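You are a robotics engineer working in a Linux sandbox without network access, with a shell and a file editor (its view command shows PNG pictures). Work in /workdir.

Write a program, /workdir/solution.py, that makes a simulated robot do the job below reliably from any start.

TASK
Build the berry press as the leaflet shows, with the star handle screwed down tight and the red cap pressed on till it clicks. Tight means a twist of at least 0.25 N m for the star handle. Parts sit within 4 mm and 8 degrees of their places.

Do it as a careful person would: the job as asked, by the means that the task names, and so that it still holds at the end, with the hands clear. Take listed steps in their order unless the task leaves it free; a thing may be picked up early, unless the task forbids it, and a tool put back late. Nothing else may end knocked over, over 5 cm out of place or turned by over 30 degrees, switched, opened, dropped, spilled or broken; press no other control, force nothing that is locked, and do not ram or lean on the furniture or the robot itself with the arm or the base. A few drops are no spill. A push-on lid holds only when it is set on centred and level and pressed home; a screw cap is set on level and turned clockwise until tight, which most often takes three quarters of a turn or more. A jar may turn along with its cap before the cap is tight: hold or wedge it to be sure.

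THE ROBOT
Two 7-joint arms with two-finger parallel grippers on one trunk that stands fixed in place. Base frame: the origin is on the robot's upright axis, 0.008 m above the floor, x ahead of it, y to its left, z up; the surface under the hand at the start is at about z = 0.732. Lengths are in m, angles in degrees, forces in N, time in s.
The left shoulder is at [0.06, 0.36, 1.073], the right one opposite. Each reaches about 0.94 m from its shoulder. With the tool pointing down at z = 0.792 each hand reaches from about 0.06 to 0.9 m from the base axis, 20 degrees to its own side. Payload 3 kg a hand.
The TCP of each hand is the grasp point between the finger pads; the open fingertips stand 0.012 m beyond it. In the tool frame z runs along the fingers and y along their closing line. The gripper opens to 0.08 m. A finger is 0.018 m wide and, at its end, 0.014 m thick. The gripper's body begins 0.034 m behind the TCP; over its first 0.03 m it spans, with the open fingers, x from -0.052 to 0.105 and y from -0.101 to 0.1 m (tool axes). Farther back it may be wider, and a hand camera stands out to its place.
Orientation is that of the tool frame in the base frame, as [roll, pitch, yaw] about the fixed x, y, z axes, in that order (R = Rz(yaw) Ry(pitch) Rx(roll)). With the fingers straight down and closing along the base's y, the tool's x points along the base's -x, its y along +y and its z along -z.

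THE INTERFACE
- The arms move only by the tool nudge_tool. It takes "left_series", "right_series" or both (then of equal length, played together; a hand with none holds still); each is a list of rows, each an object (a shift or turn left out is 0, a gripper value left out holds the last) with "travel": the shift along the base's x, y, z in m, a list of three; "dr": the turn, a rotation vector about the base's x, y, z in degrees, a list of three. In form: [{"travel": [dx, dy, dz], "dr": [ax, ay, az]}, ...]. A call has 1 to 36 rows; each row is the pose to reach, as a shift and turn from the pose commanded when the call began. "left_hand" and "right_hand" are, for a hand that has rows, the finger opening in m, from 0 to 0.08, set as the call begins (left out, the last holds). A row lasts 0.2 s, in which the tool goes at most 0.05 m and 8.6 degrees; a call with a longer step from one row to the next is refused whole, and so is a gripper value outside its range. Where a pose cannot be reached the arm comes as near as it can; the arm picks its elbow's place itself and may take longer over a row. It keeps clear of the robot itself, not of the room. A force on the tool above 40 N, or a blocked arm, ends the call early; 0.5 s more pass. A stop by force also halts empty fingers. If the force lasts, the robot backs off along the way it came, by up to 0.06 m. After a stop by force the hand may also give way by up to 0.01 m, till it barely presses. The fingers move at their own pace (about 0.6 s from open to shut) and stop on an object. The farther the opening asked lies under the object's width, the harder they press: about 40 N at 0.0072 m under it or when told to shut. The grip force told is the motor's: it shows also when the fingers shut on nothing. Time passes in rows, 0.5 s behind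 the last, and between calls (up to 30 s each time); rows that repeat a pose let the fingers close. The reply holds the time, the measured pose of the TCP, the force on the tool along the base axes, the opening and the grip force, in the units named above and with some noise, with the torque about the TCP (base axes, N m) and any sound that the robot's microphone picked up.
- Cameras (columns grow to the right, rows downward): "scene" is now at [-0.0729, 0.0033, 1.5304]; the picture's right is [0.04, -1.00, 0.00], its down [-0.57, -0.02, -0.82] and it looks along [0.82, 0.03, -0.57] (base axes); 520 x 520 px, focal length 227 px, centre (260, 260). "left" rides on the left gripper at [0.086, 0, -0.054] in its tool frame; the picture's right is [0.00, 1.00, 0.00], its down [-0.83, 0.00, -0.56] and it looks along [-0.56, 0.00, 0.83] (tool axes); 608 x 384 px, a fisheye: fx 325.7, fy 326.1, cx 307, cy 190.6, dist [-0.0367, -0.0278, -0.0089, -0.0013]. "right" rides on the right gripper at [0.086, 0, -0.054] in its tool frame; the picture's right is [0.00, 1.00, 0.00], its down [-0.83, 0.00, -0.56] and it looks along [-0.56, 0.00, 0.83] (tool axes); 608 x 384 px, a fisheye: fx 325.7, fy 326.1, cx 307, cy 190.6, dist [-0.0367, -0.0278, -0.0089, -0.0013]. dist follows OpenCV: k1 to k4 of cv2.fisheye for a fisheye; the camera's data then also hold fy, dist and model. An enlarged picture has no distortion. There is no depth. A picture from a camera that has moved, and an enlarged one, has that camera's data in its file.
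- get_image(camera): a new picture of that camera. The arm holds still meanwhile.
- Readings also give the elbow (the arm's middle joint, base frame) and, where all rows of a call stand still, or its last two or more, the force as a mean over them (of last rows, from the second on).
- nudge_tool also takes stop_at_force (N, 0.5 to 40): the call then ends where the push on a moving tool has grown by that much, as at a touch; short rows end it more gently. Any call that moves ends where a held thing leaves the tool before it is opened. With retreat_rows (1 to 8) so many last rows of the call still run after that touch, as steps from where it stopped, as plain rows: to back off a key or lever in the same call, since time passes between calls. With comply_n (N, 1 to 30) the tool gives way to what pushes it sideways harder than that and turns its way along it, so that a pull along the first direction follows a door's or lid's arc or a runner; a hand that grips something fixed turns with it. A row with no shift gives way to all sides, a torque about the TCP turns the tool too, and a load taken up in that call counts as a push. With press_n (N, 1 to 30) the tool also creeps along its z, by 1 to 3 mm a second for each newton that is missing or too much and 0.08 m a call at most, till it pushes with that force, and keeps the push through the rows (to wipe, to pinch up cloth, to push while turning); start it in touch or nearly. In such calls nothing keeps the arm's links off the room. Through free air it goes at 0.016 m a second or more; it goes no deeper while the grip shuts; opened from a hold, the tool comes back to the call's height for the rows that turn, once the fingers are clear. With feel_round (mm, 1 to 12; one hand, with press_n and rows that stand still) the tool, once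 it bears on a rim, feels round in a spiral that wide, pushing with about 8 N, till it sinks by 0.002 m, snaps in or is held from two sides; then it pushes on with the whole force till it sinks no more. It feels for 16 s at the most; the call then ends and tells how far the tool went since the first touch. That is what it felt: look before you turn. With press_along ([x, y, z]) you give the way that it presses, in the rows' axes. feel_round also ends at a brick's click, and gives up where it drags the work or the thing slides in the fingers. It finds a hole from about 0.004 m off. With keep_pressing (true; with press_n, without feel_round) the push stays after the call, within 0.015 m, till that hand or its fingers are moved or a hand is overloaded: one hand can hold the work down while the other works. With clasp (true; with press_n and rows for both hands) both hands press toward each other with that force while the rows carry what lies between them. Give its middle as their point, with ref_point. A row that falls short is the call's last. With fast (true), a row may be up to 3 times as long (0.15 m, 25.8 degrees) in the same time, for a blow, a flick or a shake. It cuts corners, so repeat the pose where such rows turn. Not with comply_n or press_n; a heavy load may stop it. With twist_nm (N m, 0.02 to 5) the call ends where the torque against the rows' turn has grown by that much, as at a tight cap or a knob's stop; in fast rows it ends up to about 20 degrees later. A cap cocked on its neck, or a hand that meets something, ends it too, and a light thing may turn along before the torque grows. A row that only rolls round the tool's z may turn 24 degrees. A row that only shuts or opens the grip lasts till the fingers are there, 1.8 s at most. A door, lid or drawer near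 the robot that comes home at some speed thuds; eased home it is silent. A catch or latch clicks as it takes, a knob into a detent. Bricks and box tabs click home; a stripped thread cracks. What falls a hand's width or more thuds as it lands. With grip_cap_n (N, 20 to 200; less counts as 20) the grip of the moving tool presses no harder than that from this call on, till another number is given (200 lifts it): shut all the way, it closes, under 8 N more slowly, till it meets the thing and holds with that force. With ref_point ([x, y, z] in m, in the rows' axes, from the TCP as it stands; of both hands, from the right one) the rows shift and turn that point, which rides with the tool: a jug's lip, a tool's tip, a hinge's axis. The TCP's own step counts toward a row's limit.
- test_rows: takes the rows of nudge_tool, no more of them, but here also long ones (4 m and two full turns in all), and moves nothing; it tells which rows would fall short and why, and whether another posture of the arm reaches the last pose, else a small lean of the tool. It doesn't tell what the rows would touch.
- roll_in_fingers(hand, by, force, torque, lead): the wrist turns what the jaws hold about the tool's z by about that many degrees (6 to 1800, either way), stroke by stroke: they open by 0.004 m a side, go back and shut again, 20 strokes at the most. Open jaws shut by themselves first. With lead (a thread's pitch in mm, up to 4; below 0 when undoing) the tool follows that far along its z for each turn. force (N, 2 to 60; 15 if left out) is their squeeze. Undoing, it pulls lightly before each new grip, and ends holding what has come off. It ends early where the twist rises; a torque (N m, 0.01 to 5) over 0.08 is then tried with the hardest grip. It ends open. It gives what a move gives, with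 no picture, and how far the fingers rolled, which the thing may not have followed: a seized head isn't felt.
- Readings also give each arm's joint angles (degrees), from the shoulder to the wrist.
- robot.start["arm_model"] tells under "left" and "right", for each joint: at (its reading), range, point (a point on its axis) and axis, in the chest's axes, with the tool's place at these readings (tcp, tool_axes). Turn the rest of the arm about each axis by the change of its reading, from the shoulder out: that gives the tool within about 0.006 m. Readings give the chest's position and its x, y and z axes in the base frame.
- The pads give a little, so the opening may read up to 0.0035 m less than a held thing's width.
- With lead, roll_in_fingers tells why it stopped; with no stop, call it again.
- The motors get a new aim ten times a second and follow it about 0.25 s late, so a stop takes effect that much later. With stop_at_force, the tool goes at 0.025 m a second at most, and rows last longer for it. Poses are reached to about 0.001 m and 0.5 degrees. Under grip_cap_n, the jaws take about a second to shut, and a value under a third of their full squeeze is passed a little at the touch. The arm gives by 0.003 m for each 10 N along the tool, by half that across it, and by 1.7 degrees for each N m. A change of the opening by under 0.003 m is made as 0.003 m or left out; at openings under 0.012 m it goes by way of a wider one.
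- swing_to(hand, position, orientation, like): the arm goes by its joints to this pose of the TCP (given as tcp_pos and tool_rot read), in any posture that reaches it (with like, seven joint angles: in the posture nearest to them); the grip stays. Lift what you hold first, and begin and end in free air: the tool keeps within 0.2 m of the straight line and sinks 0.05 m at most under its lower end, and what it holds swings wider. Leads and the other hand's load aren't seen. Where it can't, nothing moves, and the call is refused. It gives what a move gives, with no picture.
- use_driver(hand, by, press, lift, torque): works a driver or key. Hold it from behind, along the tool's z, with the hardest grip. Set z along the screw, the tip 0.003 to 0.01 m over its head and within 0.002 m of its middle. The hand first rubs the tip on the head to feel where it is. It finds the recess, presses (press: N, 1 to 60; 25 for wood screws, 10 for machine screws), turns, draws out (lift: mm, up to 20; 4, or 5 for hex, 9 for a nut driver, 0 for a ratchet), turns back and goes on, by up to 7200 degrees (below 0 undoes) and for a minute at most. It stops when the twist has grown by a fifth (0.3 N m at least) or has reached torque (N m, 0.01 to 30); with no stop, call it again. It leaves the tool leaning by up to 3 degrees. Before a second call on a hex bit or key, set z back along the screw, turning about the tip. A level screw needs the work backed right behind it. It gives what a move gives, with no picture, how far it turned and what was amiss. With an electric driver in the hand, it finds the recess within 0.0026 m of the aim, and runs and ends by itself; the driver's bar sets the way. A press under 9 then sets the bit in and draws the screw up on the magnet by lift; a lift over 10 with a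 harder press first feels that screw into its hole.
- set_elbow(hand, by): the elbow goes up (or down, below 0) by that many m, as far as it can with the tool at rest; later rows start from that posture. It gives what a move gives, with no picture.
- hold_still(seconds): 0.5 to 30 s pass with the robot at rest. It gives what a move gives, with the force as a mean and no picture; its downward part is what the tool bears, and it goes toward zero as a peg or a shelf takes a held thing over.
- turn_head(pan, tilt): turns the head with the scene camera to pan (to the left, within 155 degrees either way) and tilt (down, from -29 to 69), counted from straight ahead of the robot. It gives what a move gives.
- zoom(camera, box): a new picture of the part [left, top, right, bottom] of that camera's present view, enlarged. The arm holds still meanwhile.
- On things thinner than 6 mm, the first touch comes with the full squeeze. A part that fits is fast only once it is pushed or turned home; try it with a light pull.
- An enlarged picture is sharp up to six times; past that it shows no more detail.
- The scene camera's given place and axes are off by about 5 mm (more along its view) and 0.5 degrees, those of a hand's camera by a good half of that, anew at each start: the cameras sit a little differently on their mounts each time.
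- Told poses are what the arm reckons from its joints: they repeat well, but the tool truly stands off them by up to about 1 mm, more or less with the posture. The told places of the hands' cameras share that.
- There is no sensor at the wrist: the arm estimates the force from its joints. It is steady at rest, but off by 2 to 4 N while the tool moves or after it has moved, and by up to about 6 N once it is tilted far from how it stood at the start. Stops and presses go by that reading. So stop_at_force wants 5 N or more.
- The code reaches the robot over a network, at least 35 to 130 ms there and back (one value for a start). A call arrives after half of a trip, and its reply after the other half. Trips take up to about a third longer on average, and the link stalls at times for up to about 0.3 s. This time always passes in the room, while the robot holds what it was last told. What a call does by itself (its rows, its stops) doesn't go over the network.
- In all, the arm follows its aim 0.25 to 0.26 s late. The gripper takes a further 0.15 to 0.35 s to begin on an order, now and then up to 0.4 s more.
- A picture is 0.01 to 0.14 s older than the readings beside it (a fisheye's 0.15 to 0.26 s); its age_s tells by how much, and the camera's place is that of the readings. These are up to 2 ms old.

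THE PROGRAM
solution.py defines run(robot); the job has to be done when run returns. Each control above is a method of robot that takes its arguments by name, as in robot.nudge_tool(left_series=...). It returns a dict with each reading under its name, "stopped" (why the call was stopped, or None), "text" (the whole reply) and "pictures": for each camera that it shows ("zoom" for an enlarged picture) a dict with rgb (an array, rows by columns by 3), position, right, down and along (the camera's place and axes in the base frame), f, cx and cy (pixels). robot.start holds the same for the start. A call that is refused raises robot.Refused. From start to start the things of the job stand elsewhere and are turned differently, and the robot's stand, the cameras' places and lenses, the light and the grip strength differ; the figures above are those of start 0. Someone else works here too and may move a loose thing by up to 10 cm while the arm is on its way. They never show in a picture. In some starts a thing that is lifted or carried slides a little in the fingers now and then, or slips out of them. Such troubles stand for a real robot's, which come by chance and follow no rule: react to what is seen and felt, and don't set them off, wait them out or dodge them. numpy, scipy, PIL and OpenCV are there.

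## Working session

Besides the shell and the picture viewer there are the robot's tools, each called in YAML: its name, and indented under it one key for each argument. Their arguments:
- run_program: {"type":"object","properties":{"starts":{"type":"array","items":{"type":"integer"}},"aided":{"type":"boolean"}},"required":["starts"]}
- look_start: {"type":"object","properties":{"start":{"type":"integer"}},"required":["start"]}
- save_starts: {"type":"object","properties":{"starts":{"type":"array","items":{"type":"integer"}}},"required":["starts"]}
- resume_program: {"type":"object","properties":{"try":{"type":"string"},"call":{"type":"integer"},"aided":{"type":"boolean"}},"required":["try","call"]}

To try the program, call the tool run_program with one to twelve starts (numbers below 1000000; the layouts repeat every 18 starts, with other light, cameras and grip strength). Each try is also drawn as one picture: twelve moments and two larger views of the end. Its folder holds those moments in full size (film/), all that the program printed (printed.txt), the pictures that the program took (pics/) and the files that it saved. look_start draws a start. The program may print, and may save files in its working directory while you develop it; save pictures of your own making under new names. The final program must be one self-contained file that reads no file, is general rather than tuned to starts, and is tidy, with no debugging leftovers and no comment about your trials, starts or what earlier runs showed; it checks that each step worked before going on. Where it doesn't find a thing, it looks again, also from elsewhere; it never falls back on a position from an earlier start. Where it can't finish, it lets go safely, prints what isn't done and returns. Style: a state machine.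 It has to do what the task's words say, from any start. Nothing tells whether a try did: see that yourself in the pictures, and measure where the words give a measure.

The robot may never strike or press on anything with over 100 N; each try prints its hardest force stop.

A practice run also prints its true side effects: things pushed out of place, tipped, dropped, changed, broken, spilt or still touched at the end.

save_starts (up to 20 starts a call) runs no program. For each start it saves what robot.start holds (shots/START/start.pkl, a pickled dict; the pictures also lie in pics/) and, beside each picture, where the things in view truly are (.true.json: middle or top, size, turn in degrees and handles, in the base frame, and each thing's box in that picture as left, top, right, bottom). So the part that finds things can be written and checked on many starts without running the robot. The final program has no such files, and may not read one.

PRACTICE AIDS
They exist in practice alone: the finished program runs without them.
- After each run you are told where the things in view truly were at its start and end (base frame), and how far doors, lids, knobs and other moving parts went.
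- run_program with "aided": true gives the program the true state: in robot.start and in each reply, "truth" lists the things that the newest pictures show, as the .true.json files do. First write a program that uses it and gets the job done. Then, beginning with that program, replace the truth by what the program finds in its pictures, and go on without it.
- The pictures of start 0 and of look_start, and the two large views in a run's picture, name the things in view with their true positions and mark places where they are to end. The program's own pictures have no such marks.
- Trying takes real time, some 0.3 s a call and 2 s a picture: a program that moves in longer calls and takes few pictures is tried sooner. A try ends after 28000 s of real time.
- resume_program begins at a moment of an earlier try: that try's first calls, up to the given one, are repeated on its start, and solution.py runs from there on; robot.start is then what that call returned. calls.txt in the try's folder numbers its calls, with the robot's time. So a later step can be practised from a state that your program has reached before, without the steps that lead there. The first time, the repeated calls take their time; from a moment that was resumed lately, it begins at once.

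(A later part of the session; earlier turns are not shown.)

```bash
cd /workdir && ls -la . dev runs && cat dev/p0_head.py dev/kin.py
```

```text
.:
total 9812
drwxr-xr-x  7 agent agent    4096 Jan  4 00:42 .
drwxr-xr-x 22 root  root     4096 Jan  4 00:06 ..
-rw-r--r--  1 agent agent 2404085 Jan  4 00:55 a.png
-rw-r--r--  1 agent agent 3229264 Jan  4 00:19 all.png
-rw-r--r--  1 agent agent 1853827 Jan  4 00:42 b.png
drwxr-xr-x  2 agent agent    4096 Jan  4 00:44 dev
-rw-r--r--  1 agent agent    2658 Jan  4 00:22 exlib.py
-rw-r--r--  1 agent agent  551812 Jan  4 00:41 h.png
-rw-r--r--  1 agent agent  464480 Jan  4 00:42 k.png
-rw-r--r--  1 agent agent     499 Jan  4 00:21 mont.py
-rw-r--r--  1 agent agent  512391 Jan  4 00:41 p.png
drwxr-xr-x  2 agent agent    4096 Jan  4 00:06 pics
drwxr-xr-x 10 agent agent    4096 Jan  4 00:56 runs
-rw-r--r--  1 agent agent  472089 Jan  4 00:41 s.png
drwxr-xr-x 68 agent agent    4096 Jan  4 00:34 shots
-rw-r--r--  1 agent agent   13124 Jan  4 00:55 solution.py
drwxr-xr-x  3 agent agent    4096 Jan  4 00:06 start0
-rw-r--r--  1 agent agent     643 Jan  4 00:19 tab.py
-rw-r--r--  1 agent agent   28266 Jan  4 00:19 tab.txt
-rw-r--r--  1 agent agent     719 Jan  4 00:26 tab2.py
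-rw-r--r--  1 agent agent     922 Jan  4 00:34 tab3.py
-rw-r--r--  1 agent agent  446845 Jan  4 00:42 w.png

dev:
total 60
drwxr-xr-x 2 agent agent 4096 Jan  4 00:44 .
drwxr-xr-x 7 agent agent 4096 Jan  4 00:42 ..
-rw-r--r-- 1 agent agent  224 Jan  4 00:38 E.npy
-rw-r--r-- 1 agent agent 4491 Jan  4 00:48 kin.py
-rw-r--r-- 1 agent agent 4373 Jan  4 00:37 meas.py
-rw-r--r-- 1 agent agent 2032 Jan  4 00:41 meas2.py
-rw-r--r-- 1 agent agent 5065 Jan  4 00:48 mech.py
-rw-r--r-- 1 agent agent 2819 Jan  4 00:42 p0_head.py
-rw-r--r-- 1 agent agent 7150 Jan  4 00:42 t.py
-rw-r--r-- 1 agent agent 7947 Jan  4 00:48 t2.py

runs:
total 40
drwxr-xr-x 10 agent agent 4096 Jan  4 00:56 .
drwxr-xr-x  7 agent agent 4096 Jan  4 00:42 ..
drwxr-xr-x  4 agent agent 4096 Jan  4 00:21 002_start0
drwxr-xr-x  4 agent agent 4096 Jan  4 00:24 003_start0
drwxr-xr-x  4 agent agent 4096 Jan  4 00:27 005_start0
drwxr-xr-x  4 agent agent 4096 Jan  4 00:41 008_start0
drwxr-xr-x  4 agent agent 4096 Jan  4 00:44 009_start3
drwxr-xr-x  4 agent agent 4096 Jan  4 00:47 010_start3
drwxr-xr-x  4 agent agent 4096 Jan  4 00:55 011_start3
drwxr-xr-x  4 agent agent 4096 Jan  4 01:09 012_start3
"""Build the berry press: staves, hoop, plate, spacer, washer, star handle, cap.

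Every part is known by its shape. The head camera finds it roughly and a hand
camera fits the shape to the picture's edges: where the part lies, how it sits
in the fingers, and whether it ended in its place. Grips and paths are chosen
against the arms' reach and a model of everything seen so far. The class Build
at the end is the state machine. Lengths are in m, angles in degrees, and poses
are 4 x 4 matrices in the base frame unless said otherwise.
"""
import itertools

import cv2
import numpy as np
from numpy.linalg import inv, norm
from scipy.spatial.transform import Rotation

UP = np.array([0.0, 0.0, 1.0])


# --------------------------------------------------------------------- poses

def shift(x=0.0, y=0.0, z=0.0):
    pose = np.eye(4)
    pose[:3, 3] = x, y, z
    return pose


def turn(axis, degrees):
    pose = np.eye(4)
    pose[:3, :3] = Rotation.from_euler(axis, degrees, degrees=True).as_matrix()
    return pose


def carry(pose, points):
    """The points of a frame, seen from outside it."""
    return np.asarray(points) @ pose[:3, :3].T + pose[:3, 3]


def within(pose, points):
    """Outside points, seen from within a frame."""
    return (np.asarray(points) - pose[:3, 3]) @ pose[:3, :3]


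def nudged(pose, travel=(0, 0, 0), spin=(0, 0, 0)):
    """The pose, shifted and spun (a rotation vector, radians) about its own origin."""
    result = pose.copy()
    result[:3, :3] = cv2.Rodrigues(np.array(spin, float))[0] @ pose[:3, :3]
    result[:3, 3] += travel
    return result


def raised(pose, height):
    return nudged(pose, UP * height)


def placed(pose, point):
    return nudged(pose, np.asarray(point) - pose[:3, 3])


def change(first, second):
    """The travel and spin that lead from one pose to another."""
    spin = Rotation.from_matrix(second[:3, :3] @ first[:3, :3].T).as_rotvec()
    return second[:3, 3] - first[:3, 3], spin


def between(first, second, step=0.04, degrees=8.0):
    """Evenly spaced poses after the first, up to and with the second."""
    travel, spin = change(first, second)
    count = int(max(norm(travel) / step, np.degrees(norm(spin)) / degrees)) + 1
    return [nudged(first, travel * k / count, spin * k / count) for k in range(1, count + 1)]


def unit(vectors):
    return vectors / np.maximum(norm(vectors, axis=-1, keepdims=True), 1e-12)


def angle(first, second):
    return np.degrees(np.arccos(np.clip(unit(first) @ unit(second), -1, 1)))


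def bearing(vector):
    return np.degrees(np.arctan2(vector[1], vector[0]))


def spaced(first, last, step):
    return np.linspace(first, last, int(np.ceil(norm(np.subtract(last, first)) / step)) + 1)


def lattice(*axes):
    return np.stack(np.meshgrid(*axes, indexing="ij"), -1).reshape(-1, len(axes))


# ---------------------------------------------------------------- kinematics

class Linkage:
    """One arm's joints, for many postures at once. Angles are in radians here.

    The ranges are narrowed to one family of postures, with the elbow up and
    bent and the wrist not flipped, so that plain rows lead from any to any other.
    """

    def __init__(self, model, chest):
        self.rest = np.radians(model["at"])
        self.low, self.high = np.radians(model["range"]).T
        self.low[3:6] = np.radians([44, -125, -30])
        self.high[4] = np.radians(125)
        self.points = carry(chest, model["point"])
        self.axes = unit(np.array(model["axis"]) @ chest[:3, :3].T)
        self.tool = shift(*model["tcp"])
        self.tool[:3, :3] = Rotation.from_matrix(np.array(model["tool_axes"]).T).as_matrix()
        self.tool = chest @ self.tool
        self.shoulder = self.points[0]

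    def forward(self, joints):
        """The tool's poses, and a point on each joint's axis with that axis."""
        frame = np.tile(np.eye(4), (len(joints), 1, 1))
        points, axes = [], []
        for point, axis, turned in zip(self.points, self.axes, (joints - self.rest).T):
            points.append(frame[:, :3, :3] @ point + frame[:, :3, 3])
            axes.append(frame[:, :3, :3] @ axis)
            step = np.tile(np.eye(4), (len(joints), 1, 1))
            step[:, :3, :3] = Rotation.from_rotvec(turned[:, None] * axis).as_matrix()
            step[:, :3, 3] = point - step[:, :3, :3] @ point
            frame = frame @ step
        return frame @ self.tool, np.stack(points, 1), np.stack(axes, 1)

    def solve(self, poses):
        """Postures for the poses, and their strain (infinite where out of reach)."""
        poses = np.repeat(poses, 2, 0)
        joints = np.tile(np.radians([[0, 30, 0, 90, 0, 60, 0], [0, 40, 0, 130, 0, -25, 0]]), (len(poses) // 2, 1))
        joints[:, 0] = np.radians(bearing((poses[:, :3, 3] - self.shoulder).T)) * self.axes[0, 2]
        middle, half = (self.high + self.low) / 2, (self.high - self.low) / 2
        for count in range(32):
            tool, points, axes = self.forward(joints)
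            miss = np.hstack([(poses - tool)[:, :3, 3], 0.3 * (poses - tool)[:, :3, 2]])
            slope = np.concatenate([np.cross(axes, tool[:, None, :3, 3] - points),
                                    0.3 * np.cross(axes, tool[:, None, :3, 2])], 2)
            ease = -0.2 * ((joints - middle) / half) ** 5 - joints * [0, 0, 0.3, 0, 0, 0, 0]
            ease *= (count < 24) * np.array([1, 1, 1, 1, 1, 1, 0])
            wanted = miss - np.einsum("nji,nj->ni", slope, ease)
            square = slope.transpose(0, 2, 1) @ slope + np.eye(6) * (1e-2 if count < 8 else 1e-4)
            step = ease + (slope @ np.linalg.solve(square, wanted[..., None]))[..., 0]
            step /= np.maximum(1, abs(step).max(1, keepdims=True) / 0.4)
            joints = np.clip(joints + step, self.low, self.high)
        tool, _, axes = self.forward(joints)
        have, want = tool[:, :3, 0], poses[:, :3, 0]
        joints[:, 6] += np.arctan2((np.cross(have, want) * axes[:, 6]).sum(1), (have * want).sum(1))
        joints[:, 6] = (joints[:, 6] - middle[6] + np.pi) % (2 * np.pi) + middle[6] - np.pi
        room = np.degrees(np.minimum(joints - self.low, self.high - joints))
        strain = 2 * np.exp(-room / 14).sum(1) + 0.3 * joints[:, 2] ** 2 + 0.2 * joints[:, 4] ** 2
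        strain[(norm(miss, axis=1) > 0.001) | (room[:, 6] < 6)] = np.inf
        better = np.arange(0, len(poses), 2) + strain.reshape(-1, 2).argmin(1)
        return joints[better], strain[better]

    def route(self, first, second, joints_first, joints_second):
        """Poses straight from one to the other, rolling the way the last joint allows."""
        tools = self.forward(np.linspace(joints_first, joints_second, 20))[0]
        rolled = sum(change(a, b)[1] @ a[:3, 2] for a, b in zip(tools, tools[1:]))
        lean = unit(np.cross(first[:3, 2], second[:3, 2]))
        lean *= np.radians(angle(first[:3, 2], second[:3, 2]))
        travel, spin = change(nudged(first, spin=lean), second)
        roll = spin @ second[:3, 2]
        roll = np.degrees(roll + 2 * np.pi * np.round((rolled - roll) / (2 * np.pi)))
        count = int(max(norm(travel) / 0.04, np.hypot(np.degrees(norm(lean)), roll) / 8)) + 1
        return [nudged(first, travel * part, lean * part) @ turn("z", roll * part)
                for part in np.arange(1, count + 1) / count]
```

```bash
cd /workdir && cat dev/mech.py; cat exlib.py; cat mont.py
```

```text
DOWN=turn('y',180)
class Arm:
    def __init__(s,link,side):
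        s.l=link;s.side=side
        st=link.st
        ch=shift(*st['chest position']);ch[:3,:3]=np.array(st['chest axes']).T
        s.K=Linkage(st['arm_model'][side],ch)
    def rd(s,k): return np.array(s.l.last[s.side+'_'+k])
    @property
    def pose(s): return shift(*s.rd('tcp_pos'))@turn('xyz',s.rd('tool_rot'))
    def show(s,tag=''):
        l=s.l.last;h=s.side
        print(tag,l['time_s'],h[0],l[h+'_tcp_pos'],l[h+'_tool_rot'],'F',l[h+'_contact_force'],'T',l[h+'_torque'],'w',l[h+'_width'],l[h+'_grip_force'],'q',[round(a) for a in l[h+'_joint angles']],l['stopped'],[x for x in l['text'].split('\n') if not x.startswith(('left_','right_','chest','head','time_s')) and 'joints allow' not in x],end=' ')
    def rows(s,P):
        out=[];last=np.zeros(3)
        for p in P:
            t,r=change(s.pose,p);last=min((r,r-2*np.pi*unit(r)),key=lambda v:norm(v-last))
            out.append(dict(travel=t.tolist(),dr=np.degrees(last).tolist()))
        return out
    def follow(s,P,w=None,tag='',**kw):
        if w is not None: kw[s.side+'_hand']=w
        for i in range(0,len(P),36):
            s.l.last=s.l.r.nudge_tool(**{s.side+'_series':s.rows(P[i:i+36])},**kw); s.show(tag)
        t,r=change(s.pose,P[-1]);print('@err',(t*1000).round(1),np.degrees(norm(r)).round(1))
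    def line(s,T,w=None,step=.04,hold=0,**kw): s.follow(between(s.pose,T,step,7)+[T]*hold,w,**kw)
    def grip(s,w,**kw): s.follow([s.pose]*4,w,tag='grip',**kw)
    def travel(s,T,z,w=None):
        A=s.pose;A1=raised(A,max(0,z-A[2,3]));T1=raised(T,max(0,z-T[2,3]))
        q,c=s.K.solve([T1]);q0=np.radians(s.rd('joint angles'))
        Q=between(A,A1)+s.K.route(A1,T1,q0,q[0])+between(T1,T)
        print('test',c,np.degrees(q[0]).round(),len(Q),s.l.r.test_rows(**{s.side+'_series':s.rows(Q[::-(len(Q)//30+1)][::-1])})['text'])
        s.follow(Q,w,tag='travel')
class Link:
    def __init__(s,r):
        s.r=r;s.last=r.start;s.st=r.start
        if 'arm_model' not in s.st:
            import pickle; s.st=MODEL
    def truth(s,p):
        c=s.st['pictures']['scene']
        v=np.array(p)-c['position']
        u,v=c['cx']+c['f']*v@c['right']/(v@c['along']),c['cy']+c['f']*v@c['down']/(v@c['along'])
        r=s.r.zoom(camera='scene',box=[int(u-44),int(v-44),int(u+44),int(v+44)])
        return r['truth']
def tilt(h,t,flip=180): return turn('z',h)@turn('y',-t)@DOWN@turn('z',flip)
def best(A,Ts):
    q,c=A.K.solve(Ts);return Ts[int(c.argmin())]
def run(robot):
    l=Link(robot);L=Arm(l,'left');R=Arm(l,'right')
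    tr=robot.start['truth'];T={t['name'].split()[-1]:t for t in tr}
    z0=T['pan']['foot_top_z'][0]
    PAN=shift(*T['pan']['centre'][:2],z0)@turn('z',T['pan']['yaw'])@shift(0,.012)
    pc=PAN[:3,3]
    def rep():
        for t in l.truth(pc+[0,0,.08]):
            p=within(PAN,t['centre'])
            if norm(p[:2])<.12: print('   >',t['name'],(p*1000).round(),t['yaw'],t['tilt'])
    R.travel(shift(.42,-.5,1.05)@tilt(0,0,0),1.0)
    st=sorted([t for t in tr if 'stave' in t['name']],key=lambda t:(t['centre'][0]>pc[0],t['centre'][1]))
    for k,t in enumerate(st):
        G=shift(*t['centre'])@shift(0,0,.038)
        G=best(L,[G@tilt(t['yaw']+a,43) for a in(90,-90)])
        L.travel(raised(G,.03),z0+.13,w=.028)
        L.line(G,step=.01);L.grip(0)
        L.line(raised(G,.02),step=.005)
        S=best(L,[PAN@turn('z',45*k)@shift(.046,0,.012+.083)@tilt(a,43) for a in(90,-90)])
        L.travel(raised(S,.024),z0+.27)
        L.line(raised(S,.004),step=.004,stop_at_force=8,tag='insert')
        L.grip(.016)
        L.line(raised(S,.11))
        if k in(0,3,7): rep()
    L.travel(shift(.42,.5,1.05)@tilt(0,0,0),1.0)
    G=shift(*T['hoop']['centre'])
    G=best(R,[G@turn('z',a)@shift(0,-.0562,.011)@tilt(0,43) for a in range(-45,60,15)])
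    R.travel(raised(G,.03),z0+.2,w=.025);R.line(G,step=.01);R.grip(0);R.line(raised(G,.03),step=.01,hold=3)
    S=best(R,[PAN@turn('z',a)@shift(0,-.0562,.102+.02)@tilt(0,43) for a in range(0,360,15)])
    R.travel(raised(S,.005),z0+.23);rep();robot.get_image(camera='right')
    R.line(raised(S,-.006),step=.004,stop_at_force=8,tag='insert');rep()
    R.grip(.016);R.line(raised(S,.1));rep()
    for n,h,top,end in(('plate',.013,.034,.114),('block',.014,.036,.114),('washer',.011,.016,.133),('handle',.006,.018,.155)):
        G=shift(*T[n]['centre'])@shift(0,0,h)
        G=best(R,[G@tilt(a,43) for a in (range(-45,60,15) if n!='handle' else T[n]['yaw']+30+np.arange(6)*60)])
        R.travel(raised(G,.04),z0+.22,w=T[n]['size'][0]+.02 if n!='plate' else .05);R.line(G,step=.01);R.grip(0);R.line(raised(G,.03),step=.01,hold=3)
        S=best(R,[PAN@shift(0,0,.17+top)@tilt(a,43) for a in range(0,360,15)])
        R.travel(raised(S,.005),z0+.23);rep();robot.get_image(camera='right')
        R.line(raised(S,end-.17-top),step=.004,stop_at_force=8,tag='insert '+n);rep();robot.get_image(camera='right')
        R.grip(float(R.rd('width'))+.012);R.line(raised(S,.01));rep()
    R.travel(shift(.42,-.5,1.05)@tilt(0,0,0),1.0)
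    print(' '*2500)
import numpy as np, pickle, json, time
from scipy.spatial.transform import Rotation as Rot
D=Rot.from_euler('xyz',[180,0,180],degrees=True)
def ori(head=0,tilt=0,flip=False):
    R=Rot.from_euler('z',head,degrees=True)*Rot.from_euler('y',-tilt,degrees=True)*D
    return R*Rot.from_euler('z',180,degrees=True) if flip else R
class X:
    def __init__(s,robot):
        s.r=robot; s.last=robot.start
    def pose(s,h):
        return np.array(s.last[h+'_tcp_pos']),Rot.from_euler('xyz',s.last[h+'_tool_rot'],degrees=True)
    def show(s,h,tag=''):
        l=s.last
        print(tag,l['time_s'],h,l[h+'_tcp_pos'],l[h+'_tool_rot'],'F',l[h+'_contact_force'],'T',l[h+'_torque'],'w',l[h+'_width'],l[h+'_grip_force'],'q',l[h+'_joint angles'],l['stopped'],[x for x in l['text'].split('\n') if not x.startswith(('left_','right_','chest','head','time_s')) and 'joints allow' not in x])
    def go(s,h,p,R=None,w=None,step=0.04,hold=0,rv=None,**kw):
        p0,R0=s.pose(h)
        d=np.array(p)-p0
        if rv is None: rv=np.zeros(3) if R is None else (R*R0.inv()).as_rotvec(degrees=True)
        return s.by(h,d,rv,w,step,hold,**kw)
    def by(s,h,d,rv=(0,0,0),w=None,step=0.04,hold=0,**kw):
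        d=np.array(d,float);rv=np.array(rv,float)
        n=min(36-hold,int(max(np.linalg.norm(d)/step,np.linalg.norm(rv)/8))+1)
        rows=[{'travel':list(d*(i+1)/n),'dr':list(rv*(i+1)/n)} for i in range(n)]
        rows+=rows[-1:]*hold
        if w is not None: kw[h+'_hand']=w
        s.last=s.r.nudge_tool(**{h+'_series':rows},**kw)
        s.show(h)
        return s.last
    def swing(s,h,p,R,**kw):
        try:
            s.last=s.r.swing_to(hand=h,position=list(map(float,p)),orientation=list(R.as_euler('xyz',degrees=True)),**kw)
            s.show(h,'swing')
        except s.r.Refused as e: print('REFUSED',e)
    def szoom(s,p,half=44):
        c=s.r.start['pictures']['scene'] if 'scene' in s.r.start['pictures'] else s.r.get_image(camera='scene')['pictures']['scene']
        v=np.array(p)-c['position']
        u,v=c['cx']+c['f']*v@c['right']/(v@c['along']),c['cy']+c['f']*v@c['down']/(v@c['along'])
        u=int(np.clip(u,half,520-half));v=int(np.clip(v,half,520-half))
        return s.r.zoom(camera='scene',box=[u-half,v-half,u+half,v+half])
    def hzoom(s,h,p,half):
        p0,R=s.pose(h)
        q=R.inv().apply(np.array(p)-p0)-[0.086,0,-0.054]
        x,y,z=q[1],q@[-0.8275,0,-0.5615],q@[-0.5615,0,0.8275]
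        r=np.hypot(x,y);t=np.arctan2(r,z);t*=1-0.0367*t*t-0.0278*t**4
        u=int(np.clip(307+325.7*t*x/r,half,608-half));v=int(np.clip(190.6+326*t*y/r,half,384-half))
        return s.r.zoom(camera=h,box=[u-half,v-half,u+half,v+half])
import sys
from PIL import Image
# mont.py out cols rot scale files...
out,cols,rot,sc=sys.argv[1],int(sys.argv[2]),int(sys.argv[3]),float(sys.argv[4])
ims=[Image.open(f).convert('RGB').rotate(rot,expand=True) for f in sys.argv[5:]]
ims=[i.resize((int(i.width*sc),int(i.height*sc)),Image.LANCZOS) for i in ims]
w=max(i.width for i in ims);h=max(i.height for i in ims)
W=Image.new('RGB',(w*cols,h*((len(ims)+cols-1)//cols)))
for k,i in enumerate(ims): W.paste(i,((k%cols)*w,(k//cols)*h))
W.save(out)
```

```bash
cd /workdir && cat dev/meas.py; cat dev/meas2.py; cat solution.py | tail -80
```

```text
import json,numpy as np,cv2,sys
from scipy.spatial.transform import Rotation as Rot
from scipy.optimize import least_squares
from PIL import Image
def load(f):
    c=json.load(open(f+'.json')); c['rgb']=np.array(Image.open(f+'.png').convert('RGB')); return c
def proj(c,P,e):
    R=np.array([c['right'],c['down'],c['along']]); q=Rot.from_rotvec(e[3:]).apply((P-c['position'])@R.T-e[:3])
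    return q[:,:2]/q[:,2:]*c['f']+[c['cx']-.5,c['cy']-.5]
def circ(r,z,n=60,c=(0,0)):
    a=np.arange(n)*2*np.pi/n
    return np.c_[c[0]+r*np.cos(a),c[1]+r*np.sin(a),z+0*a,-np.sin(a),np.cos(a),0*a]
def seg(a,b,n=6):
    a=np.array(a,float);b=np.array(b,float);t=(np.arange(n)[:,None]+.5)/n
    return np.c_[a+t*(b-a),np.tile((b-a)/np.linalg.norm(b-a),(n,1))]
def sides(r,z0,z1,eye,c=(0,0),n=8):
    d=eye[:2]-c;L=np.linalg.norm(d);a=np.arctan2(d[1],d[0]);b=np.arccos(min(1,r/L))
    return np.vstack([seg([c[0]+r*np.cos(a+s*b),c[1]+r*np.sin(a+s*b),z0],[c[0]+r*np.cos(a+s*b),c[1]+r*np.sin(a+s*b),z1],n) for s in(1,-1)])
def fit(views,cams,model,par,out,sig=(12,8,6,4,3,2,1.5,1.2,1),E0=None,pw=1):
    names=list(par);nc=max(cams)+1
    x=np.r_[[par[k] for k in names],np.zeros(6*nc) if E0 is None else E0];x0=x.copy()
    def pts(x,i):
        p=dict(zip(names,x));e=x[len(names)+6*cams[i]:][:6]
        R=Rot.from_euler('zxy',[p.get('yaw',0),p.get('rx',0),p.get('ry',0)]).as_matrix();t=np.array([p['x'],p['y'],p.get('z',0.741)])
        m=model(p,(views[i]['position']-t)@R)
        P=m[:,:3]@R.T+t;u=proj(views[i],P,e);d=proj(views[i],P+1e-4*m[:,3:]@R.T,e)-u
        d/=np.linalg.norm(d,axis=1)[:,None]
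        return u,np.c_[-d[:,1],d[:,0]]
    G=[]
    for v in views:
        im=cv2.GaussianBlur(np.log(v['rgb'].astype(np.float32)+15),(0,0),1.0);G.append((cv2.Sobel(im,-1,1,0)/8,cv2.Sobel(im,-1,0,1)/8))
    for s in sig:
        obs=[]
        for i in range(len(views)):
            u,n=pts(x,i);ds=np.arange(-3*s,3*s+.1,.25)
            U=(u[:,None]+ds[None,:,None]*n[:,None]).astype(np.float32)
            gx,gy=[cv2.remap(g,U[...,0],U[...,1],cv2.INTER_CUBIC) for g in G[i]]
            a=np.linalg.norm(gx*n[:,None,:1]+gy*n[:,None,1:],axis=2);b=np.linalg.norm(gx*n[:,None,1:]-gy*n[:,None,:1],axis=2)
            ok=(a>np.roll(a,1,1))&(a>np.roll(a,-1,1))&(a>3*b)&(a>.02);ok[:,0]=ok[:,-1]=False
            w=ok*np.sqrt(a)*np.exp(-.5*(ds/s/1.5)**2);k=w.argmax(1)
            obs.append((u+ds[k][:,None]*n,n,w.max(1)>0))
        def res(x):
            return np.concatenate([((pts(x,i)[0]-o)*n).sum(1)[ok] for i,(o,n,ok) in enumerate(obs)]+[(x-x0)[len(names):]/0.002*pw,(x-x0)[:len(names)]*10])
        r=least_squares(res,x,loss='cauchy',f_scale=s/2,x_scale=1e-3,max_nfev=15);x=r.x
    print({k:round(v,4) for k,v in zip(names,x.tolist())},x[len(names):].round(4),np.median(abs(r.fun)))
    ims=[]
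    for i,v in enumerate(views):
        im=v['rgb'].copy()
        for u in pts(x,i)[0]: cv2.circle(im,tuple(np.round(u).astype(int).tolist()),1,(255,0,255),-1)
        ims.append(cv2.resize(im[::-1,::-1],(500,500)))
    while len(ims)%3: ims.append(ims[0]*0)
    Image.fromarray(np.vstack([np.hstack(ims[i:i+3]) for i in range(0,len(ims),3)])).save(out)
    return x[len(names):]
def pan(p,eye):
    m=[circ(.0838,p['zr']),circ(p['ri'],p['zr'])]
    for k in range(8):
        a=k*np.pi/4;r=np.array([np.cos(a),np.sin(a),0]);t=np.array([-r[1],r[0],0]);z=np.array([0,0,p['zo']])
        for rr,w in((p['s0'],p['w']),(p['s1'],p['w']),(p['oo'],.02)): m.append(seg(z+r*rr-t*w,z+r*rr+t*w))
        for s in(1,-1): m.append(seg(z+r*p['s0']+t*s*p['w'],z+r*p['s1']+t*s*p['w'],3))
        zz=p['zf'] if eye@r>0.12 else p['zo']; m.append(seg(r*p['oo']-t*.018+[0,0,zz],r*p['oo']+t*.018+[0,0,zz]))
    for k in range(4):
        a=k*np.pi/2+np.pi/8;c=p['pr']*np.array([np.cos(a),np.sin(a)])
        m+=[circ(p['pp'],p['pz'],10,c),sides(p['pp'],.03,p['pz'],eye,c,5)]
    m+=[sides(p['sr'],.035,.1,eye),sides(p['tr'],.143,.155,eye,n=4),sides(p['tr'],.160,.167,eye,n=3),circ(p['tt'],.17,10)]
    return np.vstack(m)
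if __name__=='__main__':
    V=[load('../runs/005_start0/pics/%03d_zoom'%i) for i in(3,6,8,11)]+[load('../runs/003_start0/pics/%03d_zoom'%i) for i in(24,23)]
    E=fit(V,[0,0,0,0,1,1],pan,dict(x=.666,y=.004,yaw=np.radians(6),ri=.078,zr=.02,zo=.026,zf=.01,s0=.041,s1=.052,w=.0155,oo=.056,pr=.059,pp=.004,pz=.06,sr=.006,tr=.0045,tt=.003),'../a.png',pw=5)
    np.save('E.npy',E)
from meas import *
L=lambda *a:[load('../runs/008_start0/pics/%03d_zoom'%i) for i in a]
E=fit(L(6,9,11,14,16),[0]*5,pan,dict(x=.666,y=.004,yaw=np.radians(6),ri=.079,zr=.024,zo=.03,zf=.012,s0=.041,s1=.051,w=.015,oo=.055,pr=.0597,pp=.004,pz=.066,sr=.006,tr=.0043,tt=.003),'../a.png',pw=5,sig=(6,4,3,2,1.5,1))
def arc(r,z,eye,near=True,half=75,n=30):
    a=np.arctan2(eye[1],eye[0])+(0 if near else np.pi)+np.radians(np.linspace(-half,half,n))
    return np.c_[r*np.cos(a),r*np.sin(a),z+0*a,-np.sin(a),np.cos(a),0*a]
def tube(H):
    def f(p,eye): return np.vstack([circ(p['rt'],H),circ(p['ri'],H),sides(p['r'],.002,H-.002,eye),arc(p['r'],p['zb'],eye)])
    return f
def plate(p,eye): return np.vstack([circ(p['rt'],.042),circ(p['ri'],.042),sides(p['r'],.014,.04,eye),arc(p['R'],p['zb'],eye),arc(p['Rt'],p['zd'],eye,half=140,n=60),arc(p['r'],p['zd'],eye)])
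def handle(p,eye):
    m=[circ(p['ri'],.024)]
    for k in range(6):
        a=k*np.pi/3;d=np.array([np.cos(a),np.sin(a),0]);q=arc(p['lr'],.024,d,half=70,n=9);q[:,:3]+=d*p['lc'];m.append(q)
        a+=np.pi/6;m.append(arc(p['r'],.024,[np.cos(a),np.sin(a)],half=9,n=4))
    return np.vstack(m)
kw=dict(E0=E,pw=1000)
fit(L(20,22),[0,0],tube(.018),dict(x=.734,y=-.169,z=.741,rt=.0575,ri=.0545,r=.058,zb=0.),'../h.png',sig=(4,3,2,1,1),**kw)
fit(L(25,27),[0,0],plate,dict(x=.742,y=-.358,z=.741,rt=.0135,ri=.0075,r=.014,zb=0.002,R=.039,Rt=.039,zd=.012),'../p.png',**kw)
fit(L(30,32),[0,0],tube(.044),dict(x=.624,y=-.402,z=.739,rx=.28,ry=0.,rt=.022,ri=.008,r=.023,zb=0.001),'../s.png',**kw)
fit(L(35,37),[0,0],handle,dict(x=.586,y=-.315,z=.741,yaw=.05,ri=.0062,r=.02,lr=.006,lc=.02),'../k.png',**kw)
fit(L(40,42),[0,0],tube(.010),dict(x=.616,y=-.198,z=.741,rt=.0145,ri=.0075,r=.015,zb=0.0005),'../w.png',**kw)
ims=[Image.open(f'../{c}.png').crop((0,0,1000,500)).resize((760,380)) for c in 'hpskw']
W=Image.new('RGB',(1520,1140))
for i,m in enumerate(ims):W.paste(m,(i%2*760,i//2*380))
W.paste(Image.open('../a.png').crop((0,0,1000,500)).resize((760,380)),(760,760))
W.save('../b.png')


DOWN=turn('y',180)
class Arm:
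    def __init__(s,link,side):
        s.l=link;s.side=side
        st=link.st
        ch=shift(*st['chest position']);ch[:3,:3]=np.array(st['chest axes']).T
        s.K=Linkage(st['arm_model'][side],ch)
    def rd(s,k): return np.array(s.l.last[s.side+'_'+k])
    @property
    def pose(s): return shift(*s.rd('tcp_pos'))@turn('xyz',s.rd('tool_rot'))
    def show(s,tag=''):
        l=s.l.last;h=s.side
        print(tag,l['time_s'],h[0],l[h+'_tcp_pos'],l[h+'_tool_rot'],'F',l[h+'_contact_force'],'T',l[h+'_torque'],'w',l[h+'_width'],l[h+'_grip_force'],'q',[round(a) for a in l[h+'_joint angles']],l['stopped'],[x for x in l['text'].split('\n') if not x.startswith(('left_','right_','chest','head','time_s')) and 'joints allow' not in x],end=' ')
    def rows(s,P):
        out=[];last=np.zeros(3)
        for p in P:
            t,r=change(s.pose,p);last=min((r,r-2*np.pi*unit(r)),key=lambda v:norm(v-last))
            out.append(dict(travel=t.tolist(),dr=np.degrees(last).tolist()))
        return out
    def follow(s,P,w=None,tag='',**kw):
        if w is not None: kw[s.side+'_hand']=w
        for i in range(0,len(P),36):
            s.l.last=s.l.r.nudge_tool(**{s.side+'_series':s.rows(P[i:i+36])},**kw); s.show(tag)
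        t,r=change(s.pose,P[-1]);print('@err',(t*1000).round(1),np.degrees(norm(r)).round(1))
    def line(s,T,w=None,step=.04,hold=0,**kw): s.follow(between(s.pose,T,step,7)+[T]*hold,w,**kw)
    def grip(s,w,**kw): s.follow([s.pose]*4,w,tag='grip',**kw)
    def travel(s,T,z,w=None):
        A=s.pose;A1=raised(A,max(0,z-A[2,3]));T1=raised(T,max(0,z-T[2,3]))
        q,c=s.K.solve([T1]);q0=np.radians(s.rd('joint angles'))
        Q=between(A,A1)+s.K.route(A1,T1,q0,q[0])+between(T1,T)
        print('test',c,np.degrees(q[0]).round(),len(Q),s.l.r.test_rows(**{s.side+'_series':s.rows(Q[::-(len(Q)//30+1)][::-1])})['text'])
        s.follow(Q,w,tag='travel')
class Link:
    def __init__(s,r):
        s.r=r;s.last=r.start;s.st=r.start
        if 'arm_model' not in s.st:
            import pickle; s.st=MODEL
    def truth(s,p):
        c=s.st['pictures']['scene']
        v=np.array(p)-c['position']
        u,v=c['cx']+c['f']*v@c['right']/(v@c['along']),c['cy']+c['f']*v@c['down']/(v@c['along'])
        r=s.r.zoom(camera='scene',box=[int(u-44),int(v-44),int(u+44),int(v+44)])
        return r['truth']
def tilt(h,t,flip=180): return turn('z',h)@turn('y',-t)@DOWN@turn('z',flip)
def best(A,Ts):
    q,c=A.K.solve(Ts);return Ts[int(c.argmin())]
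MODEL={'arm_model': {'left': {'at': [-2.77, -14.05, -0.19, 135.92, -0.05, 58.12, -2.93], 'range': [[-164.0, 164.0], [-99.0, 99.0], [-164.0, 164.0], [6.0, 174.0], [-164.0, 164.0], [-33.0, 179.0], [-209.0, 119.0]], 'point': [[0.06, 0.36, 0.0], [0.06, 0.36, 0.0], [-0.0166, 0.3563, 0.3065], [0.0633, 0.3604, 0.3266], [0.4325, 0.3794, 0.1939], [0.4325, 0.3794, 0.1939], [0.5204, 0.3839, 0.0869]], 'axis': [[0.0, 0.0, -1.0], [-0.0484, 0.9988, 0.0], [0.2425, 0.0117, -0.9701], [-0.0516, 0.9987, -0.0008], [-0.8481, -0.0434, 0.528], [-0.0512, 0.9987, -0.0001], [-0.0001, 0.0001, 1.0]], 'slides': [False, False, False, False, False, False, False], 'tcp': [0.5204, 0.3839, -0.0131], 'tool_axes': [[-1.0, 0.0, -0.0001], [0.0, 1.0, -0.0001], [0.0001, -0.0001, -1.0]]}, 'right': {'at': [12.02, 16.16, 4.4, 109.42, -1.5, 54.49, 17.14], 'range': [[-164.0, 164.0], [-99.0, 99.0], [-164.0, 164.0], [6.0, 174.0], [-164.0, 164.0], [-33.0, 179.0], [-209.0, 119.0]], 'point': [[0.06, -0.36, 0.0], [0.06, -0.36, 0.0], [0.146, -0.3417, 0.3035], [0.222, -0.319, 0.2806], [0.5671, -0.215, 0.1246], [0.5671, -0.215, 0.1246], [0.6512, -0.1891, 0.0176]], 'axis': [[0.0, 0.0, 1.0], [-0.2082, 0.9781, 0.0], [0.2722, 0.0579, 0.9605], [-0.2797, 0.9598, 0.0214], [0.7778, 0.2396, -0.581], [-0.2944, 0.9557, 0.0], [-0.0002, -0.0001, -1.0]], 'slides': [False, False, False, False, False, False, False], 'tcp': [0.6511, -0.1891, -0.0824], 'tool_axes': [[-1.0, 0.0003, 0.0002], [0.0003, 1.0, -0.0001], [-0.0002, -0.0001, -1.0]]}}, 'chest position': [0.0001, -0.0001, 1.073], 'chest axes': [[1.0, -0.0001, 0.0], [0.0001, 1.0, 0.0], [0.0, 0.0, 1.0]], 'pictures': {'scene': {'position': [-0.0753, 0.004, 1.5241], 'right': [0.0452, -0.999, 0.0], 'down': [-0.6233, -0.0282, -0.7814], 'along': [0.7806, 0.0353, -0.624], 'f': 237.4, 'cx': 260.0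, 'cy': 260.0, 'age_s': 0.043}}}
def run(robot):
    print(robot.start.keys())
    l=Link(robot);l.st=MODEL;L=Arm(l,'left');R=Arm(l,'right')
    z0=.742
    PAN=shift(.696,.09,z0)@turn('z',-92)@shift(0,.012)
    pc=PAN[:3,3]
    def rep():
        o={}
        for t in l.truth(pc+[0,0,.08]):
            p=within(PAN,t['centre']);o[t['name'].split()[-1]]=t
            if t['name'].split()[-1] in('pan','handle','cap','washer'): print('   >',t['name'],(p*1000).round(),t['yaw'],t['tilt'])
        return o
    T=rep()
    G=best(L,[shift(*pc)@shift(0,0,.15)@tilt(T['handle']['yaw']+a,0) for a in range(0,360,60)])
    L.travel(raised(G,.04),z0+.25,w=.07);L.line(G,step=.01);L.grip(0)
    for i in range(4):
        l.last=robot.roll_in_fingers(hand='left',by=720,force=30,torque=0.45,lead=2.5);L.show('roll');print()
        rep()
        if 'twist' in l.last['text'] and i>1: break
    L.grip(.07);L.line(raised(G,.05))
    G=shift(.699,.318,z0+.019)
    G=best(L,[G@tilt(a,0) for a in (-2,178)])
    L.travel(raised(G,.04),z0+.25,w=.035);L.line(G,step=.01);L.grip(0);L.line(raised(G,.04),step=.01)
    S=best(L,[PAN@shift(0,0,.17+.019)@tilt(a,0) for a in range(0,360,15)])
    L.travel(raised(S,.004),z0+.23);rep();robot.get_image(camera='left')
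    for i in range(10):
        L.follow([raised(L.pose,-.003)]*3,tag='press')
        if L.rd('contact_force')[2]>30:break
    rep();robot.get_image(camera='left')
    L.grip(.035);L.line(raised(S,.03));rep();robot.get_image(camera='left')
    print(' '*2500)
```

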